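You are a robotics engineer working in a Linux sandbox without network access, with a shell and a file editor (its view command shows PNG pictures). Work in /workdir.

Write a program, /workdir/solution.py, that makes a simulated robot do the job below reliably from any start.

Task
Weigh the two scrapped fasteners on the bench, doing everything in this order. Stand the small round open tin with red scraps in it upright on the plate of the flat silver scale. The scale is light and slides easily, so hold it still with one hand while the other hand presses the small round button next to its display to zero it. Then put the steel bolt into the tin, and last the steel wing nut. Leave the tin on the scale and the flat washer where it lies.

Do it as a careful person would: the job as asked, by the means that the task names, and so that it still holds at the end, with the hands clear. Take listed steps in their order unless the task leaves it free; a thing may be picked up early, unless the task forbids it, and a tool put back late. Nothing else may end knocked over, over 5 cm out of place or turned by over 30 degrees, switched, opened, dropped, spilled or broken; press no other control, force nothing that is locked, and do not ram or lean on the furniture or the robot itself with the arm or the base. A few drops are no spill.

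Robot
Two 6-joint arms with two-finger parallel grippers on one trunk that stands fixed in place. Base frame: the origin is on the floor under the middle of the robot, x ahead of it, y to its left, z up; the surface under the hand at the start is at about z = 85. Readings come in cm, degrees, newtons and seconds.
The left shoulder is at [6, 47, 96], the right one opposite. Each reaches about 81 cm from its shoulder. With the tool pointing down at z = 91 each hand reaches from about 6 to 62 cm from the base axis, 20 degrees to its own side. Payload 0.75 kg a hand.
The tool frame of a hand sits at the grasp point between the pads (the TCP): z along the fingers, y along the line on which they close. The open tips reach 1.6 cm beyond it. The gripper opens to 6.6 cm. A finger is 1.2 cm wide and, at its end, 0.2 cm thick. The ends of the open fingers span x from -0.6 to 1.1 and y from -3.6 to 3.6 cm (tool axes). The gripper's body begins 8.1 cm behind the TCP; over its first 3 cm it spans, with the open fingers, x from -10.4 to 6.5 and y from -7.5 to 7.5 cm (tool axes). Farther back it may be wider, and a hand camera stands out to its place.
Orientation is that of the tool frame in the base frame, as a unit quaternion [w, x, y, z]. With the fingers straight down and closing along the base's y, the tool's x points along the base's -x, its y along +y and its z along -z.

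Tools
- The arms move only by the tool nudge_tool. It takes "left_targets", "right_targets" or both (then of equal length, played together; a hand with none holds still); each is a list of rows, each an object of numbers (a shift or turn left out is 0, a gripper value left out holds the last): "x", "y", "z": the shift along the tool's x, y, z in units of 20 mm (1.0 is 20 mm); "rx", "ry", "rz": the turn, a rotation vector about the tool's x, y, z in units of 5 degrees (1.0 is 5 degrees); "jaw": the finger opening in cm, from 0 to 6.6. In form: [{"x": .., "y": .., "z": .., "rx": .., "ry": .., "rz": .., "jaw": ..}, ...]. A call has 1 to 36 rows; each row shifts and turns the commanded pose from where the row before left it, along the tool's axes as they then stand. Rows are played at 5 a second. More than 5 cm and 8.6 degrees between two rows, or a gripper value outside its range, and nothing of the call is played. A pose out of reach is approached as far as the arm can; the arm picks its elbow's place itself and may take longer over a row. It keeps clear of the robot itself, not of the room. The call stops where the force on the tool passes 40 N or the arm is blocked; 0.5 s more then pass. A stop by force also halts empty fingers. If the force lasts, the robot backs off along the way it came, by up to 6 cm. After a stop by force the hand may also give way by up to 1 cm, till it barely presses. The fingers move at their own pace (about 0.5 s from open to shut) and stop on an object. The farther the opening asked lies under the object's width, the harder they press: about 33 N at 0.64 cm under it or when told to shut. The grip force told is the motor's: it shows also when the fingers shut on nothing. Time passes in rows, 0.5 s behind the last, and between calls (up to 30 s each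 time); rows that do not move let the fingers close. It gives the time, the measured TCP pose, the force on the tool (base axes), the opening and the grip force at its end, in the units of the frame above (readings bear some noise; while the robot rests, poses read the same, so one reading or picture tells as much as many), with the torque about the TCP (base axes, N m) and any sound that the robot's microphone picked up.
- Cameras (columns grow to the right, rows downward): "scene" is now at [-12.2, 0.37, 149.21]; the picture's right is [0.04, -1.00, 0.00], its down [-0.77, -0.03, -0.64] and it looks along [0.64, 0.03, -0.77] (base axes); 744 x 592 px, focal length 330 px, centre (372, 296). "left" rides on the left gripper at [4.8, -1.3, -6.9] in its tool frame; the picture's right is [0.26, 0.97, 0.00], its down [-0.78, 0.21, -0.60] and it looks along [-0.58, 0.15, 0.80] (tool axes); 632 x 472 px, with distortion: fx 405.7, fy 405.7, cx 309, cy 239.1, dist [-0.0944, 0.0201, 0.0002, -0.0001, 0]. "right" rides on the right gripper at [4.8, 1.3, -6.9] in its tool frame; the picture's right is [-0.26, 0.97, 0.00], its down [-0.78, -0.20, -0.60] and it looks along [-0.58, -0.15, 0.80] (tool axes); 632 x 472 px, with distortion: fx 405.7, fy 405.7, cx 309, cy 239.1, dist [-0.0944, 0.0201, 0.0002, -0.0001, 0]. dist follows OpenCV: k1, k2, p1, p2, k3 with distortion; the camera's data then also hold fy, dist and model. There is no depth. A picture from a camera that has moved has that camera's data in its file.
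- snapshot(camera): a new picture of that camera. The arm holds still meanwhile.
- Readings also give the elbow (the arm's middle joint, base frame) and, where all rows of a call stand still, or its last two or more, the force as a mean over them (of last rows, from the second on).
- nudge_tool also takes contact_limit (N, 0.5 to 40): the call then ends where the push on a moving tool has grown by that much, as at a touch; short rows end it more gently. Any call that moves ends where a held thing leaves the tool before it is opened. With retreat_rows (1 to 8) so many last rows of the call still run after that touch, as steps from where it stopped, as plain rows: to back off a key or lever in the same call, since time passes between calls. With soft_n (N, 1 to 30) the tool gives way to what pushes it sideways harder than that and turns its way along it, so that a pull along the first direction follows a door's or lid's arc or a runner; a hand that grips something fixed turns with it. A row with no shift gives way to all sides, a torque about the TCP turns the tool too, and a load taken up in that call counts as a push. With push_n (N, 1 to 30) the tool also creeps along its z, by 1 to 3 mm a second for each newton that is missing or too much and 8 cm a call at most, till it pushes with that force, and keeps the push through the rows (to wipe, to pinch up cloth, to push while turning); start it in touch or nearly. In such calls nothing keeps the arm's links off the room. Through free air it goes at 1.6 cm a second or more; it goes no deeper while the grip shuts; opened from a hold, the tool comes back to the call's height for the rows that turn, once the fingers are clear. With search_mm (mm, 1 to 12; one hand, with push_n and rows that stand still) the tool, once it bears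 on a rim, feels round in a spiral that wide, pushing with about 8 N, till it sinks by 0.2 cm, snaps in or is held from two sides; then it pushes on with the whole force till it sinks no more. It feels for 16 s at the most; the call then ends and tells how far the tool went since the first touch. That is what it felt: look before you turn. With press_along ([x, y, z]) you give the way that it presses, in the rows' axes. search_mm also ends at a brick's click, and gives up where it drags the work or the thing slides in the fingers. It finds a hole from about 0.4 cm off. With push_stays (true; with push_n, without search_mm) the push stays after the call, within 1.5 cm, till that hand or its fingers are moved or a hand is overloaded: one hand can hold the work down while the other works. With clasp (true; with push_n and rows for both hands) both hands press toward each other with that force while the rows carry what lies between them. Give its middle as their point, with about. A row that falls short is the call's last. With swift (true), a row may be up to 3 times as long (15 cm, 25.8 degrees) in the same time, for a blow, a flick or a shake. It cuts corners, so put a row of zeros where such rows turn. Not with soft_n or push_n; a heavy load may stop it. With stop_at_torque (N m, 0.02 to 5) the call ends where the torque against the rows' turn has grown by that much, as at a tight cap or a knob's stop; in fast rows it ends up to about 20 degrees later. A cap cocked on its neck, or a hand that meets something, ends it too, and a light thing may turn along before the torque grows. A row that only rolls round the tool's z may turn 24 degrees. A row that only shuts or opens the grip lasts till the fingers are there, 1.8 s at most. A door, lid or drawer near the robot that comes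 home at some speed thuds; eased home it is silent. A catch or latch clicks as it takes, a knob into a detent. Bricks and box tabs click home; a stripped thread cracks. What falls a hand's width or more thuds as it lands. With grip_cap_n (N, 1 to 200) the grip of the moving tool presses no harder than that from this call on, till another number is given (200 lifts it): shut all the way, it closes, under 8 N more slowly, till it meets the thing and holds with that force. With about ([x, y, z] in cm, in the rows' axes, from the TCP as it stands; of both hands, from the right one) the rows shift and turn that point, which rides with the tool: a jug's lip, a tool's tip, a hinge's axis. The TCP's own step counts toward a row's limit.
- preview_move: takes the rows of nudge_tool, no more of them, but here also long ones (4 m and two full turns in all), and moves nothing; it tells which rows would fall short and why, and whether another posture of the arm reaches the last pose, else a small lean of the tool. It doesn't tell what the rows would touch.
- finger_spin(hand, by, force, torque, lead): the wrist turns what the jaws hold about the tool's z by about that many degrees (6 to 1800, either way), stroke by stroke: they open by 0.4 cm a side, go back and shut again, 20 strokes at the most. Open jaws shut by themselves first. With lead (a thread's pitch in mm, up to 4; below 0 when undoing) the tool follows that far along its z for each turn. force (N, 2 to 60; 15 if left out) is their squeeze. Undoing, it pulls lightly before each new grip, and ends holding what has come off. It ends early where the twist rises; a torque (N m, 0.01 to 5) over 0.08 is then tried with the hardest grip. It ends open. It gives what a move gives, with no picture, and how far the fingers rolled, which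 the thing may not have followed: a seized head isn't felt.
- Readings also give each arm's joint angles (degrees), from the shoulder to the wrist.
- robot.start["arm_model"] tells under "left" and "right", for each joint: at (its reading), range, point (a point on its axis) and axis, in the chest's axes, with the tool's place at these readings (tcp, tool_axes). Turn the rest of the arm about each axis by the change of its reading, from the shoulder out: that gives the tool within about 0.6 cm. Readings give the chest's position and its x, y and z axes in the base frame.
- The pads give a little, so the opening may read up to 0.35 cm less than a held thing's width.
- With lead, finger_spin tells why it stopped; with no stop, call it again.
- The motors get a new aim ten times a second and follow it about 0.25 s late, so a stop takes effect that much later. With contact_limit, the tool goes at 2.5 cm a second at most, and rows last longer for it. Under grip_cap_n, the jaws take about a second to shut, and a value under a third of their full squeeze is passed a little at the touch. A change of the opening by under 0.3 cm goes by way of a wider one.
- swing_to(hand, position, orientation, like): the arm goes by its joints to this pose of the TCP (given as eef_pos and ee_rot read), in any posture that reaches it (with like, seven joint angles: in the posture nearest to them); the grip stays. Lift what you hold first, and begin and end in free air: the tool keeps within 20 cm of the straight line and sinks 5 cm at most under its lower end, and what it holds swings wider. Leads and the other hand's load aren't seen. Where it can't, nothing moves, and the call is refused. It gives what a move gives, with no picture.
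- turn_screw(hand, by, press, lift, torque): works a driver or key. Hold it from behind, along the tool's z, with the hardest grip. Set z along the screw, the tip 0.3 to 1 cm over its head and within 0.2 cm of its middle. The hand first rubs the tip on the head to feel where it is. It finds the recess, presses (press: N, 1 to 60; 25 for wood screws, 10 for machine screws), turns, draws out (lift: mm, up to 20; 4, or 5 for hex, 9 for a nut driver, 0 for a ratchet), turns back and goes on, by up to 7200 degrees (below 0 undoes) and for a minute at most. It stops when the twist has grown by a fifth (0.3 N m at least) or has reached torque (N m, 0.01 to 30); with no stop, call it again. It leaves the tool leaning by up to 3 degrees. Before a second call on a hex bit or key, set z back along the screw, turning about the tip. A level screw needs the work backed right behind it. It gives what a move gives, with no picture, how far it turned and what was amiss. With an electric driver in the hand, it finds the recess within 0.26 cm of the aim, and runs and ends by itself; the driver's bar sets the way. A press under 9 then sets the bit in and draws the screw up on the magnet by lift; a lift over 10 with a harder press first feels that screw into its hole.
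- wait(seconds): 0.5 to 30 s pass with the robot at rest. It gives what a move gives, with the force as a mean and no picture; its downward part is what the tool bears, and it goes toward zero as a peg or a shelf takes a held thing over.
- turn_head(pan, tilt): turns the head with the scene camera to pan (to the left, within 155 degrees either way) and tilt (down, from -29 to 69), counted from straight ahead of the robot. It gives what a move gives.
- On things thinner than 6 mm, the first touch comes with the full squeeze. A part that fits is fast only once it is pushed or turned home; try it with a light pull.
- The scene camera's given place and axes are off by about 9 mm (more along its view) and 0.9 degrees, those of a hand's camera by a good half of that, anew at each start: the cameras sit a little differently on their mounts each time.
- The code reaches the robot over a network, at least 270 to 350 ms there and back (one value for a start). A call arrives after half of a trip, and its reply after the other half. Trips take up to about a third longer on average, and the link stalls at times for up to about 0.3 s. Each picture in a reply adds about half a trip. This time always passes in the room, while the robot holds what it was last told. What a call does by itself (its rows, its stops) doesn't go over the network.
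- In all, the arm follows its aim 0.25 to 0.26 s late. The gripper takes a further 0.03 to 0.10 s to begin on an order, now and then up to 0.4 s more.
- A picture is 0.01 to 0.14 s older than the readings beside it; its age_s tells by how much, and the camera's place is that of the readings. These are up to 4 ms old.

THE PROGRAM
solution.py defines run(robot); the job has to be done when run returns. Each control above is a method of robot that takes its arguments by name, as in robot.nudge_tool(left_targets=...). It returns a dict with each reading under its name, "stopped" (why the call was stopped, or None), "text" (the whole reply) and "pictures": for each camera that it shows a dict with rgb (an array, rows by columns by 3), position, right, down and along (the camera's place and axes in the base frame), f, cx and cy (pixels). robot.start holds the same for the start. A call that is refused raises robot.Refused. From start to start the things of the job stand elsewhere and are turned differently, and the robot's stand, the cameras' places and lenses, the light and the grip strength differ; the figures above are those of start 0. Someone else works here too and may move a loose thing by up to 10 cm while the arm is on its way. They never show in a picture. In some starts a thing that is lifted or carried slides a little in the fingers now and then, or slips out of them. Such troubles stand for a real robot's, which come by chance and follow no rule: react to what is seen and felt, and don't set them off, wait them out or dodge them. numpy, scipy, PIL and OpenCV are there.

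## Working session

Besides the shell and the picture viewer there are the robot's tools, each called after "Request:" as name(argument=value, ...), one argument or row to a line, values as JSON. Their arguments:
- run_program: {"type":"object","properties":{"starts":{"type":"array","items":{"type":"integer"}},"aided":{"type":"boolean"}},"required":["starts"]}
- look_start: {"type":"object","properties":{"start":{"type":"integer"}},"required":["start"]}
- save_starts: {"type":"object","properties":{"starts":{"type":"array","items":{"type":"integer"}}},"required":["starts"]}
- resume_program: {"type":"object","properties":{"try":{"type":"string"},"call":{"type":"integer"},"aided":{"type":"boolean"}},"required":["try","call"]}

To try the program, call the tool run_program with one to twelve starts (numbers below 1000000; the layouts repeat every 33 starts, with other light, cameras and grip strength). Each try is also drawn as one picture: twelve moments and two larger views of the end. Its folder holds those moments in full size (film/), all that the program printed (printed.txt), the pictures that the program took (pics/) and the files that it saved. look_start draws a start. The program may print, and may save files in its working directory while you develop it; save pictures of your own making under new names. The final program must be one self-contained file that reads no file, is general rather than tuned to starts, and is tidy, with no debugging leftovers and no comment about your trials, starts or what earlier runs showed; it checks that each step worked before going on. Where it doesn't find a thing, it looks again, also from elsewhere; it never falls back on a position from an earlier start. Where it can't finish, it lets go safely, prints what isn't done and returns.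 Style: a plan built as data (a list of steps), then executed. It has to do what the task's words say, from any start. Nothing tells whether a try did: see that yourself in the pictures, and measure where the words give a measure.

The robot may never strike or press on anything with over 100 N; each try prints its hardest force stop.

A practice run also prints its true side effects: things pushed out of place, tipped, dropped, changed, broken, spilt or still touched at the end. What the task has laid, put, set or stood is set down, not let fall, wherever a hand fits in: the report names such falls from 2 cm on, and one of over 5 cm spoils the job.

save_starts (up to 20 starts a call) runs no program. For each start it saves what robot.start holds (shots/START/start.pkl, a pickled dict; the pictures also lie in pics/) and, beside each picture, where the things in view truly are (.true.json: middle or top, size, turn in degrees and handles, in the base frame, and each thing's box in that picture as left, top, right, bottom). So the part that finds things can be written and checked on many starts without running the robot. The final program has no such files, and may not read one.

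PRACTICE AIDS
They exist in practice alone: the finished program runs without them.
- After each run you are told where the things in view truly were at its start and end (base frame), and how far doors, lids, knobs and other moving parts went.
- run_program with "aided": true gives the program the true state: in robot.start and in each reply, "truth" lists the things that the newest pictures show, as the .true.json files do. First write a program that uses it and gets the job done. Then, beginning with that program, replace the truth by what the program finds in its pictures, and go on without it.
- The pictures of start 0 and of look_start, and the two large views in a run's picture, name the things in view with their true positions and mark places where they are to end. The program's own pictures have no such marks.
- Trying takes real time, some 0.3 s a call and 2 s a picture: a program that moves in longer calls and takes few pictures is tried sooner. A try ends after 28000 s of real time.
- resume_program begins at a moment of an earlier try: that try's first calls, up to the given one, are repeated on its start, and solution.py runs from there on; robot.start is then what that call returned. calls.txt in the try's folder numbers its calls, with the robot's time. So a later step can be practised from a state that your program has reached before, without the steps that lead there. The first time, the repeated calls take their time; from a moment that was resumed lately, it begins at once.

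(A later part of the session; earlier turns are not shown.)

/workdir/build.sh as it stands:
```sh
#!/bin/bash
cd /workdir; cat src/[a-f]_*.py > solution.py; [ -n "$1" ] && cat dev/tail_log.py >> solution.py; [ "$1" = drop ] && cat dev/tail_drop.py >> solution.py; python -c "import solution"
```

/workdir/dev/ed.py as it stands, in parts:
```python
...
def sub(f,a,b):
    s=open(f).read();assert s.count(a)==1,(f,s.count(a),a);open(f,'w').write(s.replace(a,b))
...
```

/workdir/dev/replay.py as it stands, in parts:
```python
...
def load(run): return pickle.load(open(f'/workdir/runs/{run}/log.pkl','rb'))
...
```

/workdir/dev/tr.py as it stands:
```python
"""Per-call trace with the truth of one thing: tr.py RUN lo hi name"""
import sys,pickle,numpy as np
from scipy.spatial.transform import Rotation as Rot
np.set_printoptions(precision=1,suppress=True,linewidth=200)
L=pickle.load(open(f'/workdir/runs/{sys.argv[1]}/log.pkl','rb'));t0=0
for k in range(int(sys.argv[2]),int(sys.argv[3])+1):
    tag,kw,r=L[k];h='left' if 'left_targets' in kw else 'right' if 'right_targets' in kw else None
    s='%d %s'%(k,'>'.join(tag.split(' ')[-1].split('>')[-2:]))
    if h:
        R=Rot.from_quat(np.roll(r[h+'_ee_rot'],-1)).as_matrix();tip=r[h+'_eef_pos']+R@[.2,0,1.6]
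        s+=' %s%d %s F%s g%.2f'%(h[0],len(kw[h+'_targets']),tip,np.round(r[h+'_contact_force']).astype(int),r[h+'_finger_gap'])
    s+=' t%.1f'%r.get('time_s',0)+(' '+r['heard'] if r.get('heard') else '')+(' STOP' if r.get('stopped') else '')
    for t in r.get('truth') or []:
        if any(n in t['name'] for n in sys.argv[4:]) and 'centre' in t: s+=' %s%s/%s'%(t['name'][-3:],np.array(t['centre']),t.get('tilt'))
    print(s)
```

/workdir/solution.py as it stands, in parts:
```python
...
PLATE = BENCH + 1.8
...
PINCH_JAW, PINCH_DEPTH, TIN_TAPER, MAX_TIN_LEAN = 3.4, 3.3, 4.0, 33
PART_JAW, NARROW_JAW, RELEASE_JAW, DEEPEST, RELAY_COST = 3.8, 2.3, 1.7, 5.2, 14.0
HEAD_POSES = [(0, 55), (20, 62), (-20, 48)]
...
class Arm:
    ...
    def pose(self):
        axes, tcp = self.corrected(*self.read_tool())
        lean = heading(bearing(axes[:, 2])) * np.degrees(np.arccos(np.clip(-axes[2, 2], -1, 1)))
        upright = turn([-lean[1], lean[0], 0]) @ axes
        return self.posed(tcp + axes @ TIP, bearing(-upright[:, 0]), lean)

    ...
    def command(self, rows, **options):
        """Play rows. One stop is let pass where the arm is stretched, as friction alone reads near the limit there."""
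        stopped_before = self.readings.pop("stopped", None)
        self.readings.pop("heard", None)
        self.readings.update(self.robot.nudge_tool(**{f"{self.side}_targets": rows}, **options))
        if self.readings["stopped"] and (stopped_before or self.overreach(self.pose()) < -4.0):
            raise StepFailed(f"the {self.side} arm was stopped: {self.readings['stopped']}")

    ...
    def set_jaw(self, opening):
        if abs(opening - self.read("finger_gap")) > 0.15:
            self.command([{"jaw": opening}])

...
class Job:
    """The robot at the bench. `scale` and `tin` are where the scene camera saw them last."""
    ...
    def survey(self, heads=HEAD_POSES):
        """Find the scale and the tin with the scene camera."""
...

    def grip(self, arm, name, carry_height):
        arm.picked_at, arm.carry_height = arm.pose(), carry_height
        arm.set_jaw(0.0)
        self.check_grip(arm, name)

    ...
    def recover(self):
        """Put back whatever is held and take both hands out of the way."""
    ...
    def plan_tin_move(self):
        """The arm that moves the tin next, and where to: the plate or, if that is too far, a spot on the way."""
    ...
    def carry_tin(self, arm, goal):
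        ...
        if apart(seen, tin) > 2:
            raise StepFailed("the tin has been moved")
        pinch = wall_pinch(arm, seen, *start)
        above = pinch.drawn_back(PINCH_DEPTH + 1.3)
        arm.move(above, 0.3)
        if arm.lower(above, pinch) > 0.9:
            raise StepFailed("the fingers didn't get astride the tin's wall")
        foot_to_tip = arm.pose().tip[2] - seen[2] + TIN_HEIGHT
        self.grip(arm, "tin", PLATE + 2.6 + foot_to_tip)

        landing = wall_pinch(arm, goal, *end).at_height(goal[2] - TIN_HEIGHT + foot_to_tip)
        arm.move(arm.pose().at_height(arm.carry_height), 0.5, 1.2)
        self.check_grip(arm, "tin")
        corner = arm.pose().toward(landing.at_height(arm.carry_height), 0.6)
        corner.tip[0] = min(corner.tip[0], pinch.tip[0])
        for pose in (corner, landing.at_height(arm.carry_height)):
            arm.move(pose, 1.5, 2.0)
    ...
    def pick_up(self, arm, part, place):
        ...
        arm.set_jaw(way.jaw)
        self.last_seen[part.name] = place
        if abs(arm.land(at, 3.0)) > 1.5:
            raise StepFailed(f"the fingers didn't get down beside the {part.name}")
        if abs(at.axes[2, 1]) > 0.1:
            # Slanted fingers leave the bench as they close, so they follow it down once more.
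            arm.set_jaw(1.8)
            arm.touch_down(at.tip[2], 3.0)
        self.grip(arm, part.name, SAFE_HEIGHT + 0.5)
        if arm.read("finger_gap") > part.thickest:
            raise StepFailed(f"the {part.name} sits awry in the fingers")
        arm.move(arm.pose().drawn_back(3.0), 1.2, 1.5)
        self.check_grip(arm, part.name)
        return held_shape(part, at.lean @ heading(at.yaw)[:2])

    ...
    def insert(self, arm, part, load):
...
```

```bash
cd /workdir && python dev/audit.py runs/020_start230 runs/020_start233 runs/020_start245 | fold -w 220; python dev/tr.py 020_start233 14 36 tin cap; echo; python dev/tr.py 014_start193 14 30 tin cap
```

```text
start230 19:gripl 0.33 z88.5 L18 | 28:down z90.6 L18 | 60:click | 91:gripr 0.85 z85.0 L2 | 94:STOP[travel>move stopped in row 6 (right hand): the held thing left the tool; the commanded pose is now the] | 94:GAP 0.00 z99
.2 | 94:bolt->[ 29.  -31.9  85.7] | 112:gripr 0.85 z85.0 L2 | 115:STOP[travel>move stopped in row 6 (right hand): the held thing left the tool; the commanded pose is now the] | 115:GAP 0.00 z97.6 | 115:bolt->[ 26.2 -32.6
  85.5] | 136:gripr 0.81 z84.9 L2 | 148:in z88.4 L2 | 169:gripr 1.18 z85.0 L2 | 183:in z88.4 L2 | 184:g nut->[34.9 -9.1 88.5] | END olt:IN nut:IN
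start233 18:gripl 0.34 z88.3 L6 | 21:GAP 0.68 z93.9 | 21:tintilt 7 | 22:GAP 0.30 z93.0 | 34:down z91.0 L6 | 65:click | 97:gripr 0.84 z85.0 L2 | 114:in z88.9 L2 | 137:gripr 1.18 z85.0 L2 | 152:in z89.4 L2 | END olt:IN nut
:IN
start245 19:gripl 0.23 z88.5 L2 | 30:down z89.7 L2 | 63:click | 101:gripl 0.84 z85.3 L3 | 105:STOP[travel>move 40N] | 110:STOP[insert>lower 40N] | 113:in z89.1 L9 | 114:bolt->[42.6  1.6 88. ] | 135:gripr 1.15 z84.9 L1 | 
153:in z89.9 L22 | 153:g nut->[44.5  4.9 88.6] | END olt:IN nut:IN
14 carry_tin>move l1 [23.7 26.6 93. ] F[-1 -1  7] g3.38 t26.7 tin[27.7 28.8 88.5]/0 cap[26.1 27.5 86. ]/0 cap[27.7 28.8 86. ]/0 cap[29.3 30.1 86. ]/0
15 carry_tin>lower l2 [23.6 26.7 91.5] F[-1  0  7] g3.38 t27.9 tin[27.7 28.8 88.5]/0 cap[26.1 27.5 86. ]/0 cap[27.7 28.8 86. ]/0 cap[29.3 30.1 86. ]/0
16 carry_tin>lower l2 [23.8 26.6 90. ] F[-1 -1  7] g3.38 t29.2 tin[27.7 28.8 88.5]/0 cap[26.1 27.5 86. ]/0 cap[27.7 28.8 86. ]/0 cap[29.3 30.1 86. ]/0
17 carry_tin>lower l2 [23.7 26.8 88.4] F[0 0 8] g3.38 t30.4 tin[27.7 28.8 88.5]/0 cap[26.1 27.5 86. ]/0 cap[27.7 28.8 86. ]/0 cap[29.3 30.1 86. ]/0
18 grip>set_jaw l1 [23.7 26.7 88.3] F[ 0 -2 12] g0.34 t31.7 tin[27.6 28.6 88.5]/1 cap[26.  27.4 86. ]/1 cap[27.6 28.7 86. ]/1 cap[29.2 29.9 86. ]/1
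19 carry_tin>move l4 [23.3 27.1 91.8] F[  1  -3 -11] g0.34 t33.3 tin[27.2 29.  91.9]/2 cap[25.5 27.8 89.4]/2 cap[27.1 29.1 89.4]/2 cap[28.7 30.3 89.4]/2
20 carry_tin>move l2 [23.9 26.6 92.8] F[  2  -3 -10] g0.34 t34.5 tin[27.8 28.5 93. ]/0 cap[26.1 27.3 90.5]/0 cap[27.7 28.5 90.5]/0 cap[29.3 29.8 90.5]/0
21 carry_tin>move l9 [23.5  9.7 93.9] F[-5 13 -3] g0.68 t37.2 tin[27.6 10.8 93. ]/7 cap[25.5 10.  90.7]/7 cap[27.4 10.8 90.5]/7 cap[29.2 11.6 90.2]/7
22 carry_tin>move l13 [33.4 -2.8 93. ] F[-14  27  -8] g0.30 t40.7 tin[37.7 -2.6 92.3]/1 cap[37.3 -3.2 89.8]/1 cap[40.4 -3.3 91.3]/8 cap[40.  -2.4 90. ]/89
23 carry_tin>scene_view t0.0 tin[37.7 -2.6 92.3]/1 cap[37.3 -3.2 89.8]/1 cap[40.4 -3.3 91.4]/8 cap[40.  -2.5 90. ]/89
24 land>move l4 [34. -2. 91.] F[ 14 -28   7] g0.30 t42.9 tin[38.3 -1.9 90.3]/0 cap[37.8 -2.5 87.8]/0 cap[41.  -2.6 89.4]/7 cap[40.5 -1.8 88. ]/90
25 land>move l1 [33.9 -1.9 91.2] F[ 16 -30   2] g0.30 t43.9 tin[38.2 -1.7 90.4]/1 cap[37.7 -2.3 87.9]/1 cap[40.9 -2.4 89.5]/7 cap[40.4 -1.6 88.1]/89
26 land>move l1 [34.  -1.9 91.8] F[ 6 -9 -6] g0.30 t45.0 tin[38.2 -1.7 91.1]/1 cap[37.7 -2.4 88.6]/1 cap[40.9 -2.4 90.1]/7 cap[40.4 -1.6 88.7]/90
27 land>lower l2 [34.  -2.2 91.1] F[ 16 -30   2] g0.30 t46.3 tin[38.3 -2.1 90.4]/2 cap[37.8 -2.7 87.9]/2 cap[41.  -2.8 89.5]/6 cap[40.5 -2.  88.1]/91
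28 land>lower l1 [34.  -2.1 91.1] F[ 2 -4 -4] g0.30 t47.6 tin[38.3 -2.  90.4]/1 cap[37.8 -2.6 88. ]/1 cap[41.  -2.7 89.5]/6 cap[40.5 -1.9 88.1]/91
29 land>lower l1 [34.1 -2.1 91.3] F[-4 10 -8] g0.30 t48.6 tin[38.3 -1.9 90.6]/1 cap[37.9 -2.6 88.1]/1 cap[41.1 -2.6 89.7]/6 cap[40.6 -1.8 88.3]/91
30 land>lower l1 [34.1 -2.2 91.3] F[ 4 -9  2] g0.30 t49.7 tin[38.4 -2.  90.7]/2 cap[38.  -2.7 88.2]/2 cap[41.1 -2.8 89.7]/6 cap[40.7 -2.  88.3]/91
31 land>lower l1 [34.1 -2.1 91. ] F[-5  9 -3] g0.30 t50.7 tin[38.3 -2.  90.4]/1 cap[37.9 -2.6 87.9]/1 cap[41.  -2.7 89.4]/6 cap[40.6 -1.9 88.1]/91
32 land>touch_down l6 [34.  -2.2 91. ] F[-2  3  2] g0.30 t52.8 tin[38.3 -2.  90.3]/0 cap[37.9 -2.6 87.8]/0 cap[41.  -2.7 89.4]/7 cap[40.6 -1.9 88. ]/90
33 land>touch_down l6 [34.1 -2.2 91. ] F[-9 18 -3] g0.30 t54.8 tin[38.3 -2.1 90.3]/0 cap[37.9 -2.7 87.8]/0 cap[41.  -2.8 89.4]/7 cap[40.6 -1.9 88. ]/90
34 let_go>set_jaw l1 [34.1 -2.2 91. ] F[ 4 -9  5] g3.38 t56.0 tin[38.3 -2.1 90.3]/0 cap[37.9 -2.6 87.8]/0 cap[41.  -2.8 89.4]/7 cap[40.6 -1.9 88. ]/90
35 set_down>move l5 [33.7 -1.8 93.9] F[-6 12 -7] g3.38 t57.9 tin[38.3 -2.1 90.3]/0 cap[37.9 -2.6 87.8]/0 cap[41.  -2.8 89.4]/7 cap[40.6 -1.9 88. ]/90
36 travel>move l7 [33.2 -1.4 98.9] F[-9 17 -8] g3.38 t60.1 tin[38.3 -2.1 90.3]/0 cap[37.9 -2.6 87.8]/0 cap[41.  -2.8 89.4]/7 cap[40.6 -1.9 88. ]/90

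14 carry_tin>move l1 [25.5 33.4 92.6] F[-2  1  5] g3.41 t25.6 tin[30.1 34.9 88.5]/0 cap[28.5 33.6 86. ]/0 cap[30.1 34.9 86. ]/0 cap[31.7 36.2 86. ]/0
15 carry_tin>lower l2 [25.7 33.5 91.1] F[ 1 -1  6] g3.41 t26.8 tin[30.1 34.9 88.5]/0 cap[28.5 33.6 86. ]/0 cap[30.1 34.9 86. ]/0 cap[31.7 36.2 86. ]/0
16 carry_tin>lower l2 [25.7 33.5 89.5] F[ 2 -1  7] g3.41 t28.1 tin[30.1 34.9 88.5]/0 cap[28.5 33.6 86. ]/0 cap[30.1 34.9 86. ]/0 cap[31.7 36.2 86. ]/0
17 grip>set_jaw l1 [25.7 33.5 89.5] F[0 0 6] g0.34 t29.3 tin[30.1 34.6 88.5]/1 cap[28.3 33.4 86. ]/1 cap[29.8 34.8 86. ]/1 cap[31.4 36.1 86.1]/1
18 carry_tin>move l4 [25.6 33.8 93. ] F[  0  -1 -10] g0.36 t30.9 tin[30.1 35.  91.7]/1 cap[31.2 34.7 89.4]/10 cap[32.4 36.7 92.1]/63 cap[32.3 36.  90.4]/52
19 carry_tin>move l1 [25.8 33.5 94.2] F[ 3 -2 -8] g0.34 t32.1 tin[30.2 34.7 93. ]/1 cap[29.5 37.2 91. ]/90 cap[31.9 34.1 90.5]/1 cap[32.9 35.7 91.2]/90
20 carry_tin>move l10 [26.4 15.2 95.8] F[-7 12 -6] g0.31 t35.0 tin[30.8 15.  94.6]/3 cap[30.5 17.6 92.4]/89 cap[32.4 14.  92.1]/3 cap[33.6 15.5 92.8]/91
21 carry_tin>move l1 [25.8 15.2 94.7] F[ 1 -2  4] g0.31 t36.1 tin[30.1 15.  93.4]/1 cap[29.8 17.6 91.3]/89 cap[31.6 14.  90.9]/1 cap[32.9 15.5 91.6]/90
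22 carry_tin>move l16 [39.2  3.7 92.4] F[-17  22  -7] g0.31 t40.2 tin[43.3  3.2 90.8]/1 cap[43.1  5.9 88.9]/90 cap[44.7  2.3 88.3]/1 cap[46.   3.6 89. ]/90
23 carry_tin>move l5 [39.8  3.2 94.1] F[-19  24  -8] g0.31 t42.0 tin[43.9  2.6 92.6]/0 cap[43.7  5.3 90.6]/90 cap[45.3  1.6 90.1]/0 cap[46.7  3.  90.8]/90
24 carry_tin>scene_view t0.0 tin[43.9  2.6 92.6]/0 cap[43.7  5.3 90.6]/90 cap[45.3  1.6 90.1]/0 cap[46.7  3.  90.8]/90
25 land>lower l3 [39.8  3.1 92.5] F[ 7 -9  5] g0.31 t44.1 tin[43.9  2.5 91. ]/0 cap[43.8  5.1 89. ]/90 cap[45.3  1.4 88.5]/0 cap[46.7  2.8 89.2]/90
26 land>touch_down l6 [39.8  3.  91.8] F[-3  3  3] g0.31 t46.2 tin[43.9  2.4 90.3]/0 cap[43.8  5.1 88.3]/90 cap[45.3  1.4 87.8]/0 cap[46.7  2.7 88.5]/90
27 land>touch_down l6 [39.8  3.  91.8] F[-14  19  -5] g0.31 t48.3 tin[43.9  2.4 90.3]/0 cap[43.8  5.1 88.3]/90 cap[45.3  1.4 87.8]/0 cap[46.7  2.7 88.5]/90
28 let_go>set_jaw l1 [39.8  3.  91.8] F[ 3 -5  4] g3.41 t49.5 tin[43.9  2.4 90.3]/0 cap[43.8  5.1 88.3]/90 cap[45.3  1.4 87.8]/0 cap[46.7  2.7 88.5]/90
29 set_down>move l6 [39.7  3.1 95.8] F[-18  24  -9] g3.41 t51.6 tin[43.9  2.4 90.3]/0 cap[43.8  5.1 88.3]/90 cap[45.3  1.4 87.8]/0 cap[46.7  2.7 88.5]/90
30 travel>move l3 [39.3  3.8 97.7] F[-10  11  -9] g3.41 t53.0 tin[43.9  2.4 90.3]/0 cap[43.8  5.1 88.3]/90 cap[45.3  1.4 87.8]/0 cap[46.7  2.7 88.5]/90
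```

View /workdir/runs/020_start233/film.png

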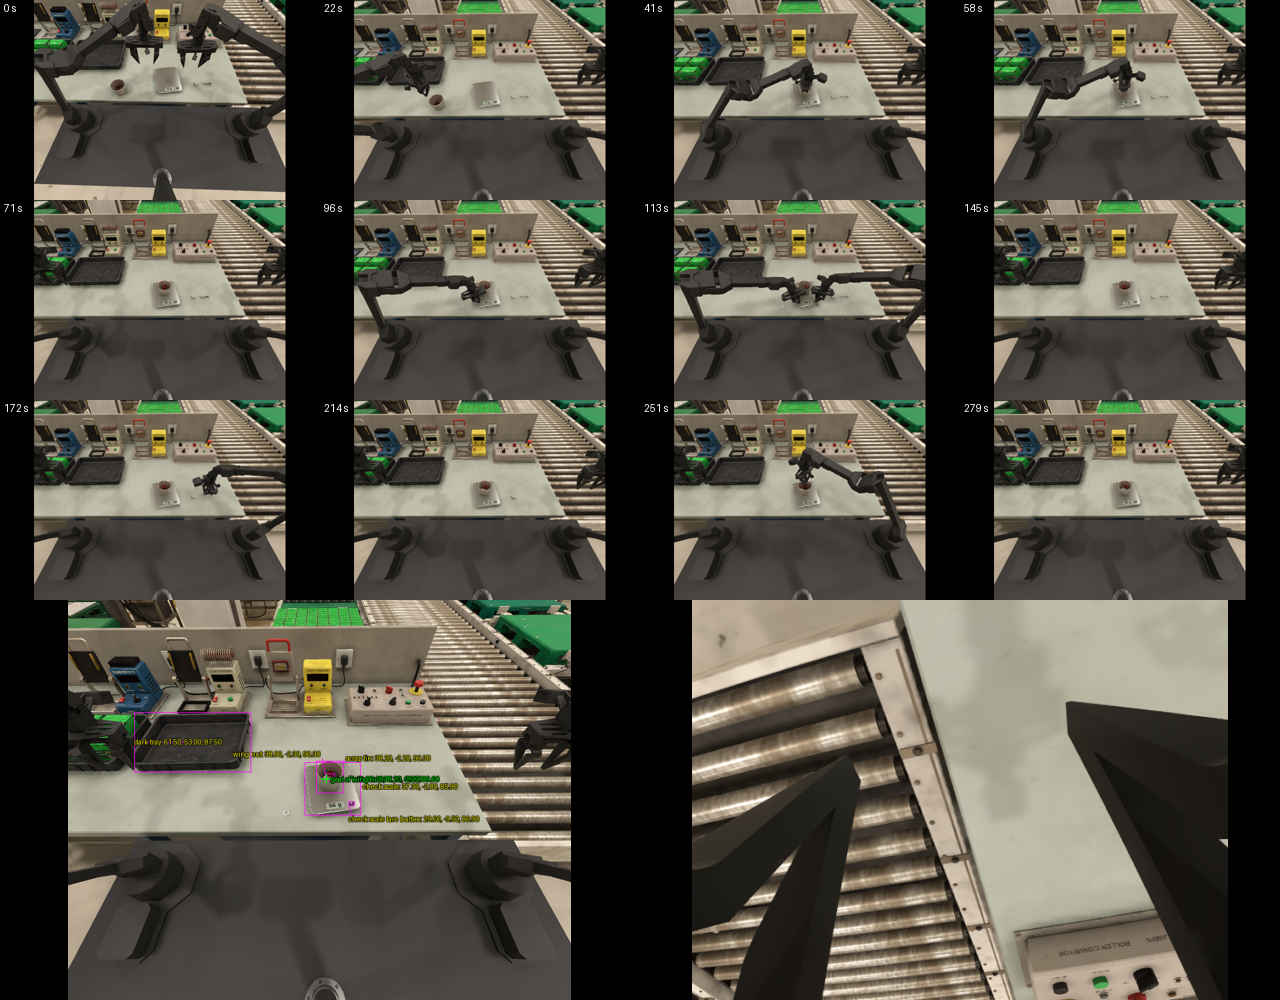

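```bash
cd /workdir && cat dev/tail_log.py; cat dev/ed.py; grep -n "grasp_force" -r dev/*.py | head -5; python - <<'E'
import pickle
for run,rng in(('020_start233',range(17,25)),('020_start230',range(90,96)),('014_start193',range(16,22))):
    L=pickle.load(open(f'runs/{run}/log.pkl','rb'))
    for k in rng:
        tag,kw,r=L[k]
        print(run,k,r.get('time_s'),[r.get(s+'_'+n) for s in('left','right') for n in('finger_gap','grasp_force')])
E
```

```text
# ---- development only: log every call
import pickle as _pickle
np.set_printoptions(precision=2, suppress=True, linewidth=200)
class _Proxy:
    def __init__(s, robot):
        s._r = robot; s.start = robot.start; s.Refused = robot.Refused; s.log = [("start", {}, dict(robot.start))]; s.tag = ""; s.truth = {}
        s._note(robot.start)
    def _note(s, rep):
        for t in rep.get("truth") or []: s.truth[t["name"]] = t
    def __getattr__(s, name):
        f = getattr(s._r, name)
        def call(**kw):
            rep = f(**kw); s._note(rep)
            import traceback
            tag = s.tag or ">".join(fr.name for fr in traceback.extract_stack()[:-1] if "solution" in fr.filename and fr.name not in ("run", "_inner_run", "<module>", "command", "glide", "_command"))
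            s.log.append((name + " " + tag, kw, dict(rep)))
            return rep
        return call
_inner_run = run
def run(robot):
    p = _Proxy(robot)
    try:
        _inner_run(p)
    finally:
        _pickle.dump(p.log, open("log.pkl", "wb"))
A,B,C,D,P,F=['/workdir/src/%s.py'%n for n in('a_head','b_vision','c_parts','d_arm','e_plan','f_job')]
def sub(f,a,b):
    s=open(f).read();assert s.count(a)==1,(f,s.count(a),a);open(f,'w').write(s.replace(a,b))
def between(f,a,b,new):
    s=open(f).read();i=s.index(a);j=s.index(b,i) if b else len(s);open(f,'w').write(s[:i]+new+s[j:])
dev/explib.py:42:        print(f"{tag:10s} t={rep['time_s']:.1f} {h} cmd",p.round(2),'err',(q-p).round(2),'rot',Rot.from_matrix(Q@R.T).as_rotvec(degrees=True).round(1),'F',rep[h+'_contact_force'],'gap',rep[h+'_finger_gap'],rep[h+'_grasp_force'],rep['stopped'],list(rep.get('pictures',{}) or {}))
020_start233 17 30.4 [3.38, 0.1, 6.61, 0.1]
020_start233 18 31.7 [0.34, 32.6, 6.61, 0.1]
020_start233 19 33.3 [0.34, 33.2, 6.61, 0.0]
020_start233 20 34.5 [0.34, 33.0, 6.61, 0.0]
020_start233 21 37.2 [0.68, 0.7, 6.61, 0.0]
020_start233 22 40.7 [0.3, 32.8, 6.61, 0.1]
020_start233 23 None [None, None, None, None]
020_start233 24 42.9 [0.3, 33.0, 6.61, 0.0]
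020_start230 90 169.7 [6.59, 0.1, 3.81, 0.9]
020_start230 91 170.9 [6.59, 0.0, 0.85, 29.9]
020_start230 92 172.2 [6.59, 0.1, 0.81, 30.3]
020_start230 93 173.5 [6.59, 0.0, 0.81, 30.1]
020_start230 94 175.9 [6.59, 0.1, 0.0, 22.6]
020_start230 95 178.3 [6.59, 0.0, 0.0, 23.2]
014_start193 16 28.1 [3.41, 0.0, 6.6, 0.0]
014_start193 17 29.3 [0.34, 33.0, 6.6, 0.0]
014_start193 18 30.9 [0.36, 32.4, 6.6, 0.0]
014_start193 19 32.1 [0.34, 32.8, 6.6, 0.1]
014_start193 20 35.0 [0.31, 33.1, 6.6, 0.1]
014_start193 21 36.1 [0.31, 32.2, 6.6, 0.0]
```

```bash
cd /workdir && cp -r src dev/src_before_cap && python - <<'E'
import sys;sys.path.insert(0,'dev')
from ed import *
sub(A,'PART_JAW, NARROW_JAW,','TIN_SQUEEZE, FULL_SQUEEZE = 7.0, 200.0\nPART_JAW, NARROW_JAW,')
sub(F,'''    def grip(self, arm, name, carry_height):
        arm.picked_at, arm.carry_height = arm.pose(), carry_height
        arm.set_jaw(0.0)
''','''    def grip(self, arm, name, squeeze, carry_height):
        arm.picked_at, arm.carry_height = arm.pose(), carry_height
        arm.command([{"jaw": 0.0}], grip_cap_n=squeeze)
''')
sub(F,'self.grip(arm, "tin", PLATE','self.grip(arm, "tin", TIN_SQUEEZE, PLATE')
sub(F,'self.grip(arm, part.name, SAFE','self.grip(arm, part.name, FULL_SQUEEZE, SAFE')
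E
./build.sh dev; echo "PLAN[:] = PLAN[:1]" >> solution.py
sed -i "s/s+=' %s%d %s F%s g%.2f'%(h\[0\],len(kw\[h+'_targets'\]),tip,np.round(r\[h+'_contact_force'\]).astype(int),r\[h+'_finger_gap'\])/s+=' %s%d %s F%s g%.2f\/%.0f'%(h[0],len(kw[h+'_targets']),tip,np.round(r[h+'_contact_force']).astype(int),r[h+'_finger_gap'],r[h+'_grasp_force'])/" dev/tr.py; grep -n "g%.2f" dev/tr.py
```

```text
11:        s+=' %s%d %s F%s g%.2f/%.0f'%(h[0],len(kw[h+'_targets']),tip,np.round(r[h+'_contact_force']).astype(int),r[h+'_finger_gap'],r[h+'_grasp_force'])
```

Request:
run_program(
  starts=[233,193],
  aided=true,
)

```text
start 233: the program ran to its end; ended at 71 s after 39 calls; force stops 0; side effects: none; picture: runs/021_start233/film.png
truly, at the start (base frame, cm): scrap tin middle [27.7, 28.8, 88.5], turned -35.0 degrees; check scale pan top [39.1, -2.5, 86.8], turned -82.0 degrees; check scale middle [37.3, -2.8, 85.9], turned -82.0 degrees; check scale tare button middle [29.6, -9.5, 86.9], slid to -0.0 (shut 0.0, open 0.2); bolt middle [35.0, -30.4, 85.9], turned 96.0 degrees; wing nut middle [33.7, -22.2, 86.0], turned 53.0 degrees; washer middle [27.0, 12.4, 85.1], turned -90.0 degrees; used post cap middle [27.7, 28.8, 86.0], turned -35.0 degrees; used post cap middle [29.3, 30.1, 86.0], turned -35.0 degrees; right bench drawer middle [37.9, 10.0, 71.9], slid to 0.0 (shut 0.0, open 38.0)
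truly, at the end (base frame, cm): scrap tin middle [38.4, -2.0, 90.3], turned -60.0 degrees; check scale pan top [39.1, -2.5, 86.8], turned -82.0 degrees; check scale middle [37.3, -2.8, 85.9], turned -82.0 degrees; check scale tare button middle [29.6, -9.5, 86.9], slid to -0.0 (shut 0.0, open 0.2); bolt middle [35.0, -30.4, 85.9], turned 96.0 degrees; wing nut middle [33.7, -22.2, 86.0], turned 53.0 degrees; dark tray middle [61.5, 53.0, 87.5], turned -89.0 degrees
truly, parts that move: check scale tare button slides from 0 (shut) to 2 (open) mm: -0 at the start, -0 to -0 on the way, -0 at the end; right bench drawer slides from 0 (shut) to 380 (open) mm: 0 at the start, 0 to 0 on the way, 0 at the end
Done: stand the tin on the scale

start 193: the program ran to its end; ended at 67 s after 36 calls; force stops 0; side effects: none; picture: runs/021_start193/film.png
truly, at the start (base frame, cm): scrap tin middle [30.1, 34.9, 88.5], turned -34.0 degrees; check scale pan top [45.1, 3.5, 86.8], turned -109.0 degrees; check scale middle [43.4, 4.1, 85.9], turned -109.0 degrees; check scale tare button middle [33.5, 1.8, 86.9], slid to -0.0 (shut 0.0, open 0.2); bolt middle [37.1, -27.3, 85.9], turned 60.0 degrees; wing nut middle [57.5, -16.8, 86.0], turned 109.0 degrees; washer middle [32.0, 23.9, 85.1], turned -90.0 degrees; used post cap middle [30.1, 34.9, 86.0], turned -34.0 degrees; used post cap middle [31.7, 36.2, 86.0], turned -34.0 degrees; right bench drawer middle [42.9, 0.0, 71.9], slid to 0.0 (shut 0.0, open 38.0)
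truly, at the end (base frame, cm): scrap tin middle [43.7, 2.4, 90.3], turned -52.0 degrees; check scale pan top [45.1, 3.5, 86.8], turned -109.0 degrees; check scale middle [43.4, 4.1, 85.9], turned -109.0 degrees; check scale tare button middle [33.5, 1.8, 86.9], slid to -0.0 (shut 0.0, open 0.2); bolt middle [37.1, -27.3, 85.9], turned 60.0 degrees; wing nut middle [57.5, -16.8, 86.0], turned 109.0 degrees; washer middle [32.0, 23.9, 85.1], turned -90.0 degrees
truly, parts that move: check scale tare button slides from 0 (shut) to 2 (open) mm: -0 at the start, -0 to -0 on the way, -0 at the end; right bench drawer slides from 0 (shut) to 380 (open) mm: 0 at the start, 0 to 0 on the way, 0 at the end
Done: stand the tin on the scale
```

```bash
cd /workdir && python dev/tr.py 021_start233 17 33 tin cap | sed 's/cap\[[^]]*\]//g'; echo; python dev/tr.py 021_start193 16 31 tin cap | sed 's/cap\[[^]]*\]//g'
```

```text
17 carry_tin>lower l2 [23.6 26.8 88.5] F[1 1 8] g3.38/0 t30.6 tin[27.7 28.8 88.5]/0 /0 /0 /0
18 carry_tin>grip l1 [23.5 26.8 88.3] F[-4  5  2] g0.38/9 t33.9 tin[27.4 28.7 88.5]/0 /0 /0 /0
19 carry_tin>move l4 [23.3 27.1 92. ] F[  2  -2 -11] g0.42/8 t35.6 tin[27.2 29.  92.2]/2 /2 /2 /2
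20 carry_tin>move l1 [23.5 26.7 92.8] F[  2  -2 -10] g0.42/8 t36.6 tin[27.4 28.7 93. ]/1 /1 /1 /1
21 carry_tin>move l9 [23.6  9.7 93.9] F[-4 14 -4] g0.42/8 t39.3 tin[27.9 10.7 94.3]/1 /1 /1 /1
22 carry_tin>move l13 [33.5 -2.9 93.2] F[-15  26  -7] g0.42/9 t42.7 tin[37.7 -2.6 93.5]/1 /1 /1 /1
23 carry_tin>scene_view t0.0 tin[37.7 -2.6 93.5]/1 /1 /1 /1
24 land>move l4 [33.9 -2.  90.2] F[ 15 -29   3] g0.42/8 t45.0 tin[38.1 -1.7 90.5]/2 /2 /2 /2
25 land>move l2 [34.  -2.1 91.6] F[ 1 -1 -9] g0.42/8 t46.2 tin[38.2 -1.7 91.9]/1 /1 /1 /1
26 land>lower l2 [34.1 -2.2 91. ] F[ 15 -29   2] g0.42/8 t47.5 tin[38.3 -1.9 91.3]/1 /1 /1 /1
27 land>touch_down l6 [34.1 -2.3 89.9] F[ 14 -27   4] g0.42/9 t49.5 tin[38.3 -1.9 90.3]/0 /0 /0 /0
28 land>touch_down l6 [34.2 -2.4 89.9] F[ 11 -22   7] g0.42/9 t51.5 tin[38.4 -2.  90.3]/0 /0 /0 /0
29 let_go>set_jaw l1 [34.2 -2.4 89.9] F[  7 -10   2] g3.38/0 t52.8 tin[38.4 -2.  90.3]/0 /0 /0 /0
30 set_down>move l4 [33.7 -2.  92. ] F[ 2 -2 -8] g3.38/0 t54.4 tin[38.4 -2.  90.3]/0 /0 /0 /0
31 set_down>move l2 [33.8 -2.2 93.9] F[ 1 -2 -8] g3.38/0 t55.7 tin[38.4 -2.  90.3]/0 /0 /0 /0
32 travel>move l8 [ 33.5  -1.9 100. ] F[-6 13 -9] g3.38/0 t58.1 tin[38.4 -2.  90.3]/0 /0 /0 /0
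33 travel>move l1 [ 33.6  -1.9 100. ] F[0 2 5] g3.38/0 t59.2 tin[38.4 -2.  90.3]/0 /0 /0 /0

16 carry_tin>lower l2 [25.7 33.5 89.4] F[2 0 8] g3.41/0 t28.5 tin[30.1 34.9 88.5]/0 /0 /0 /0
17 carry_tin>lower l2 [25.9 33.5 88.3] F[ 1 -2  7] g3.41/0 t29.8 tin[30.1 34.9 88.5]/0 /0 /0 /0
18 carry_tin>grip l1 [25.9 33.6 88.1] F[ 5 -3  6] g0.39/8 t33.2 tin[30.1 34.5 88.5]/0 /0 /0 /0
19 carry_tin>move l5 [25.7 34.  92.1] F[  0  -2 -11] g0.39/8 t35.0 tin[30.  35.2 92.4]/1 /1 /1 /1
20 carry_tin>move l1 [26.  33.5 92.9] F[  1   1 -10] g0.39/8 t36.1 tin[30.3 34.7 93.3]/0 /0 /0 /0
21 carry_tin>move l10 [26.4 15.1 94.5] F[-7 12 -5] g0.39/8 t39.0 tin[30.6 15.  94.9]/3 /3 /3 /3
22 carry_tin>move l1 [25.8 15.2 93.4] F[ 1 -1  6] g0.39/8 t40.0 tin[30.  15.2 93.7]/1 /1 /1 /1
23 carry_tin>move l15 [39.4  3.8 91.2] F[-18  22  -6] g0.39/8 t43.9 tin[43.4  3.4 91.3]/1 /1 /1 /1
24 carry_tin>move l3 [39.9  3.1 92.9] F[-18  23  -6] g0.39/9 t45.3 tin[43.8  2.6 93. ]/1 /1 /1 /1
25 carry_tin>scene_view t0.0 tin[43.8  2.6 93. ]/1 /1 /1 /1
26 land>lower l3 [39.7  3.  91.2] F[  7 -10   4] g0.39/8 t47.5 tin[43.7  2.5 91.3]/1 /1 /1 /1
27 land>touch_down l6 [39.8  2.9 89.9] F[ 11 -14   9] g0.42/8 t49.5 tin[43.7  2.4 90.3]/0 /0 /0 /0
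28 land>touch_down l6 [39.8  2.9 89.9] F[ 6 -8  5] g0.39/8 t51.6 tin[43.7  2.4 90.3]/0 /0 /0 /0
29 let_go>set_jaw l1 [39.7  3.1 89.4] F[ 11 -13   4] g3.41/0 t52.8 tin[43.7  2.4 90.3]/0 /0 /0 /0
30 set_down>move l5 [39.6  3.2 92.9] F[-10  13  -7] g3.41/0 t54.7 tin[43.7  2.4 90.3]/0 /0 /0 /0
31 travel>move l6 [39.3  4.2 98.3] F[-6  6 -8] g3.41/0 t56.7 tin[43.7  2.4 90.3]/0 /0 /0 /0
```

```bash
cd /workdir && for r in 015 016 017; do echo $r; python dev/tr.py ${r}_start193 16 40 tin 2>/dev/null | sed 's/F\[[^]]*\]//g' | awk '/grip/{f=1} f{print} /let_go/{exit}' | cut -c1-100 | head -22; done
```

```text
015
016
017
```

```bash
cd /workdir && ls runs/015_start193 runs/016_start193 runs/017_start193; head -c 2500 runs/017_start193/printed.txt; echo; head -c 1500 runs/016_start193/printed.txt
```

```text
runs/015_start193:
calls.txt
film
film.png
printed.txt
solution.py

runs/016_start193:
calls.txt
film
film.png
printed.txt
solution.py

runs/017_start193:
calls.txt
film
film.png
printed.txt
solution.py
30.5 89.8 0.34 [([30.0, 34.4, 88.6], 1)] [([28.3, 33.3], 1), ([30.0, 34.5], 1), ([31.6, 35.8], 1)] 
33.0 90.6 0.34 [([29.6, 34.8, 89.3], 2)] [([27.8, 33.7], 2), ([29.6, 35.0], 2), ([31.2, 36.2], 2)] 
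34.2 91.3 0.34 [([29.7, 34.8, 90.0], 2)] [([27.8, 33.7], 2), ([29.6, 35.0], 2), ([31.2, 36.2], 2)] 
35.4 91.9 0.34 [([29.6, 34.8, 90.5], 2)] [([27.8, 33.7], 2), ([29.6, 35.0], 2), ([31.2, 36.3], 2)] 
36.7 92.5 0.34 [([29.6, 34.9, 91.1], 2)] [([27.8, 33.8], 2), ([29.5, 35.0], 2), ([31.1, 36.3], 2)] 
38.0 93.1 0.34 [([29.6, 34.9, 91.7], 2)] [([27.8, 33.8], 2), ([29.5, 35.1], 2), ([31.1, 36.3], 2)] 
39.3 93.7 0.34 [([29.7, 34.9, 92.3], 2)] [([27.8, 33.8], 2), ([29.6, 35.1], 2), ([31.2, 36.3], 2)] 
40.5 94.2 0.34 [([29.7, 34.9, 92.9], 2)] [([27.8, 33.8], 2), ([29.6, 35.1], 2), ([31.2, 36.3], 2)] 

31.4 90.9 0.39 14.3 [([30.0, 34.6, 88.5], 0)] [0, 0] 
33.6 94.7 0.34 33.0 [([30.1, 35.1, 91.7], 0)] [0, 0] 
34.8 95.2 0.36 14.4 [([30.1, 35.1, 92.1], 1)] [1, 1] 
36.0 95.8 0.39 13.9 [([30.2, 35.1, 92.8], 1)] [1, 1] 
37.4 96.5 0.39 14.3 [([30.2, 35.1, 93.4], 1)] [1, 1] 
```

```bash
cd /workdir && cat > dev/tail_shuttle.py <<'E'

# ---- development only: carry the tin to and fro with different squeezes
def _shuttle(robot):
    global TIN_SQUEEZE
    job = Job(robot); job.survey(); home = job.tin.copy()
    arm, goal = job.plan_tin_move()
    for i in range(8):
        TIN_SQUEEZE = SQUEEZES[i % len(SQUEEZES)]
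        try:
            job.carry_tin(arm, goal if i % 2 == 0 else home)
        except StepFailed as e:
            print(i, e); job.recover()
        job.survey()
_inner_run = _shuttle
E
cat > dev/shuttle.py <<'E'
import sys,pickle,numpy as np
from scipy.spatial.transform import Rotation as Rot
np.set_printoptions(precision=1,suppress=True,linewidth=200)
for run in sys.argv[1:]:
    L=pickle.load(open(f'{run}/log.pkl','rb'));cur=None;print(run)
    for k,(tag,kw,r) in enumerate(L):
        t=tag.split(' ')[-1].split('>');h='left' if 'left_targets' in kw else 'right' if 'right_targets' in kw else None
        if not h: continue
        T=r.get('truth') or [];tin=[x for x in T if x['name']=='scrap tin'];caps=[x for x in T if 'post cap' in x['name']]
        if not tin: continue
        R=Rot.from_quat(np.roll(r[h+'_ee_rot'],-1)).as_matrix();tip=r[h+'_eef_pos']+R@[.2,0,1.6];c=np.array(tin[0]['centre'])
        row=(k,c[2]-tip[2],tin[0].get('tilt',0),r[h+'_finger_gap'],r[h+'_grasp_force'],sorted(round(float(np.linalg.norm((np.array(x['centre'])-c)[:2])),1) for x in caps),[x.get('tilt') for x in caps])
        if 'grip' in t: cur=[row];cap=kw.get('grip_cap_n')
        elif cur is not None:
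            if 'let_go' in t:
                a=np.array([x[1:5] for x in cur]);print(' k%d cap %s rel %s maxtilt %d gap %.2f-%.2f F %.0f-%.0f caps %s -> %s %s'%(cur[0][0],cap,a[[0,len(a)//2,-1],0],a[:,1].max(),a[:,2].min(),a[:,2].max(),a[:,3].min(),a[:,3].max(),cur[0][5],row[5],row[6]));cur=None
            else: cur.append(row)
E
./build.sh dev; cat dev/tail_shuttle.py >> solution.py; echo "SQUEEZES=[7.0]" >> solution.py
```

```text
(no output)
```

Request:
run_program(
  starts=[233,193,230],
  aided=true,
)

```text
start 233: the program ran to its end; ended at 453 s after 253 calls; force stops 0; side effects: none; picture: runs/022_start233/film.png
truly, at the start (base frame, cm): scrap tin middle [27.7, 28.8, 88.5], turned -35.0 degrees; check scale pan top [39.1, -2.5, 86.8], turned -82.0 degrees; check scale middle [37.3, -2.8, 85.9], turned -82.0 degrees; check scale tare button middle [29.6, -9.5, 86.9], slid to -0.0 (shut 0.0, open 0.2); bolt middle [35.0, -30.4, 85.9], turned 96.0 degrees; wing nut middle [33.7, -22.2, 86.0], turned 53.0 degrees; washer middle [27.0, 12.4, 85.1], turned -90.0 degrees; used post cap middle [27.7, 28.8, 86.0], turned -35.0 degrees; used post cap middle [29.3, 30.1, 86.0], turned -35.0 degrees; right bench drawer middle [37.9, 10.0, 71.9], slid to 0.0 (shut 0.0, open 38.0)
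truly, at the end (base frame, cm): scrap tin middle [27.5, 28.3, 88.5], turned -46.0 degrees; check scale pan top [39.1, -2.5, 86.8], turned -82.0 degrees; check scale middle [37.3, -2.8, 85.9], turned -82.0 degrees; check scale tare button middle [29.6, -9.5, 86.9], slid to -0.0 (shut 0.0, open 0.2); bolt middle [35.0, -30.4, 85.9], turned 96.0 degrees; wing nut middle [33.7, -22.2, 86.0], turned 53.0 degrees; used post cap middle [29.5, 30.2, 86.0], turned -46.0 degrees; used post cap middle [28.1, 29.1, 86.0], turned -46.0 degrees; used post cap middle [26.7, 27.9, 86.0], turned -39.0 degrees; dark tray middle [61.5, 53.0, 87.5], turned -89.0 degrees
truly, parts that move: check scale tare button slides from 0 (shut) to 2 (open) mm: -0 at the start, -0 to -0 on the way, -0 at the end; right bench drawer slides from 0 (shut) to 380 (open) mm: 0 at the start, 0 to 0 on the way, 0 at the end

start 193: the program ran to its end; ended at 470 s after 259 calls; force stops 0; side effects: none; picture: runs/022_start193/film.png
truly, at the start (base frame, cm): scrap tin middle [30.1, 34.9, 88.5], turned -34.0 degrees; check scale pan top [45.1, 3.5, 86.8], turned -109.0 degrees; check scale middle [43.4, 4.1, 85.9], turned -109.0 degrees; check scale tare button middle [33.5, 1.8, 86.9], slid to -0.0 (shut 0.0, open 0.2); bolt middle [37.1, -27.3, 85.9], turned 60.0 degrees; wing nut middle [57.5, -16.8, 86.0], turned 109.0 degrees; washer middle [32.0, 23.9, 85.1], turned -90.0 degrees; used post cap middle [30.1, 34.9, 86.0], turned -34.0 degrees; used post cap middle [31.7, 36.2, 86.0], turned -34.0 degrees; right bench drawer middle [42.9, 0.0, 71.9], slid to 0.0 (shut 0.0, open 38.0)
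truly, at the end (base frame, cm): scrap tin middle [30.8, 35.5, 88.5], turned -46.0 degrees; check scale pan top [45.1, 3.5, 86.8], turned -109.0 degrees; check scale middle [43.4, 4.1, 85.9], turned -109.0 degrees; check scale tare button middle [33.5, 1.7, 86.9], slid to -0.0 (shut 0.0, open 0.2); bolt middle [37.1, -27.3, 85.9], turned 60.0 degrees; wing nut middle [57.5, -16.8, 86.0], turned 109.0 degrees; used post cap middle [30.7, 35.7, 86.0], turned -46.0 degrees; used post cap middle [29.6, 34.5, 86.0], turned -45.0 degrees; used post cap middle [33.2, 36.2, 86.0], turned -59.0 degrees; washer middle [32.0, 23.9, 85.1], turned -90.0 degrees
truly, parts that move: check scale tare button slides from 0 (shut) to 2 (open) mm: -0 at the start, -0 to -0 on the way, -0 at the end; right bench drawer slides from 0 (shut) to 380 (open) mm: 0 at the start, 0 to 0 on the way, 0 at the end

start 230: the program ran to its end; ended at 452 s after 250 calls; force stops 0; side effects: none; picture: runs/022_start230/film.png
truly, at the start (base frame, cm): scrap tin middle [27.3, 23.6, 88.5], turned -103.0 degrees; check scale pan top [37.6, -9.7, 86.8], turned -56.0 degrees; check scale middle [36.1, -10.7, 85.9], turned -56.0 degrees; check scale tare button middle [32.0, -20.1, 86.9], slid to -0.0 (shut 0.0, open 0.2); bolt middle [32.1, -34.3, 85.9], turned 169.0 degrees; wing nut middle [45.5, -38.0, 86.0], turned -45.0 degrees; washer middle [27.0, 7.9, 85.1], turned -90.0 degrees; used post cap middle [29.1, 22.6, 86.0], turned -103.0 degrees; used post cap middle [27.3, 23.6, 86.0], turned -103.0 degrees; used post cap middle [25.5, 24.6, 86.0], turned -103.0 degrees; right bench drawer middle [37.9, 10.0, 71.9], slid to 0.0 (shut 0.0, open 38.0)
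truly, at the end (base frame, cm): scrap tin middle [27.7, 24.0, 88.5], turned -100.0 degrees; check scale pan top [37.6, -9.7, 86.8], turned -56.0 degrees; check scale middle [36.1, -10.7, 85.9], turned -56.0 degrees; check scale tare button middle [32.0, -20.1, 86.9], slid to -0.0 (shut 0.0, open 0.2); bolt middle [32.1, -34.3, 85.9], turned 169.0 degrees; wing nut middle [45.5, -38.0, 86.0], turned -45.0 degrees; used post cap middle [27.2, 26.3, 86.0], turned -102.0 degrees; used post cap middle [28.8, 25.9, 86.0], turned -105.0 degrees; used post cap middle [30.1, 24.0, 86.0], turned -99.0 degrees; dark tray middle [61.5, 53.0, 87.5], turned -88.0 degrees
truly, parts that move: check scale tare button slides from 0 (shut) to 2 (open) mm: -0 at the start, -0 to -0 on the way, -0 at the end; right bench drawer slides from 0 (shut) to 380 (open) mm: 0 at the start, 0 to 0 on the way, 0 at the end
0 the left arm was stopped: stopped in row 1 (left hand): the held thing left the tool; the commanded pose is now the measured one
```

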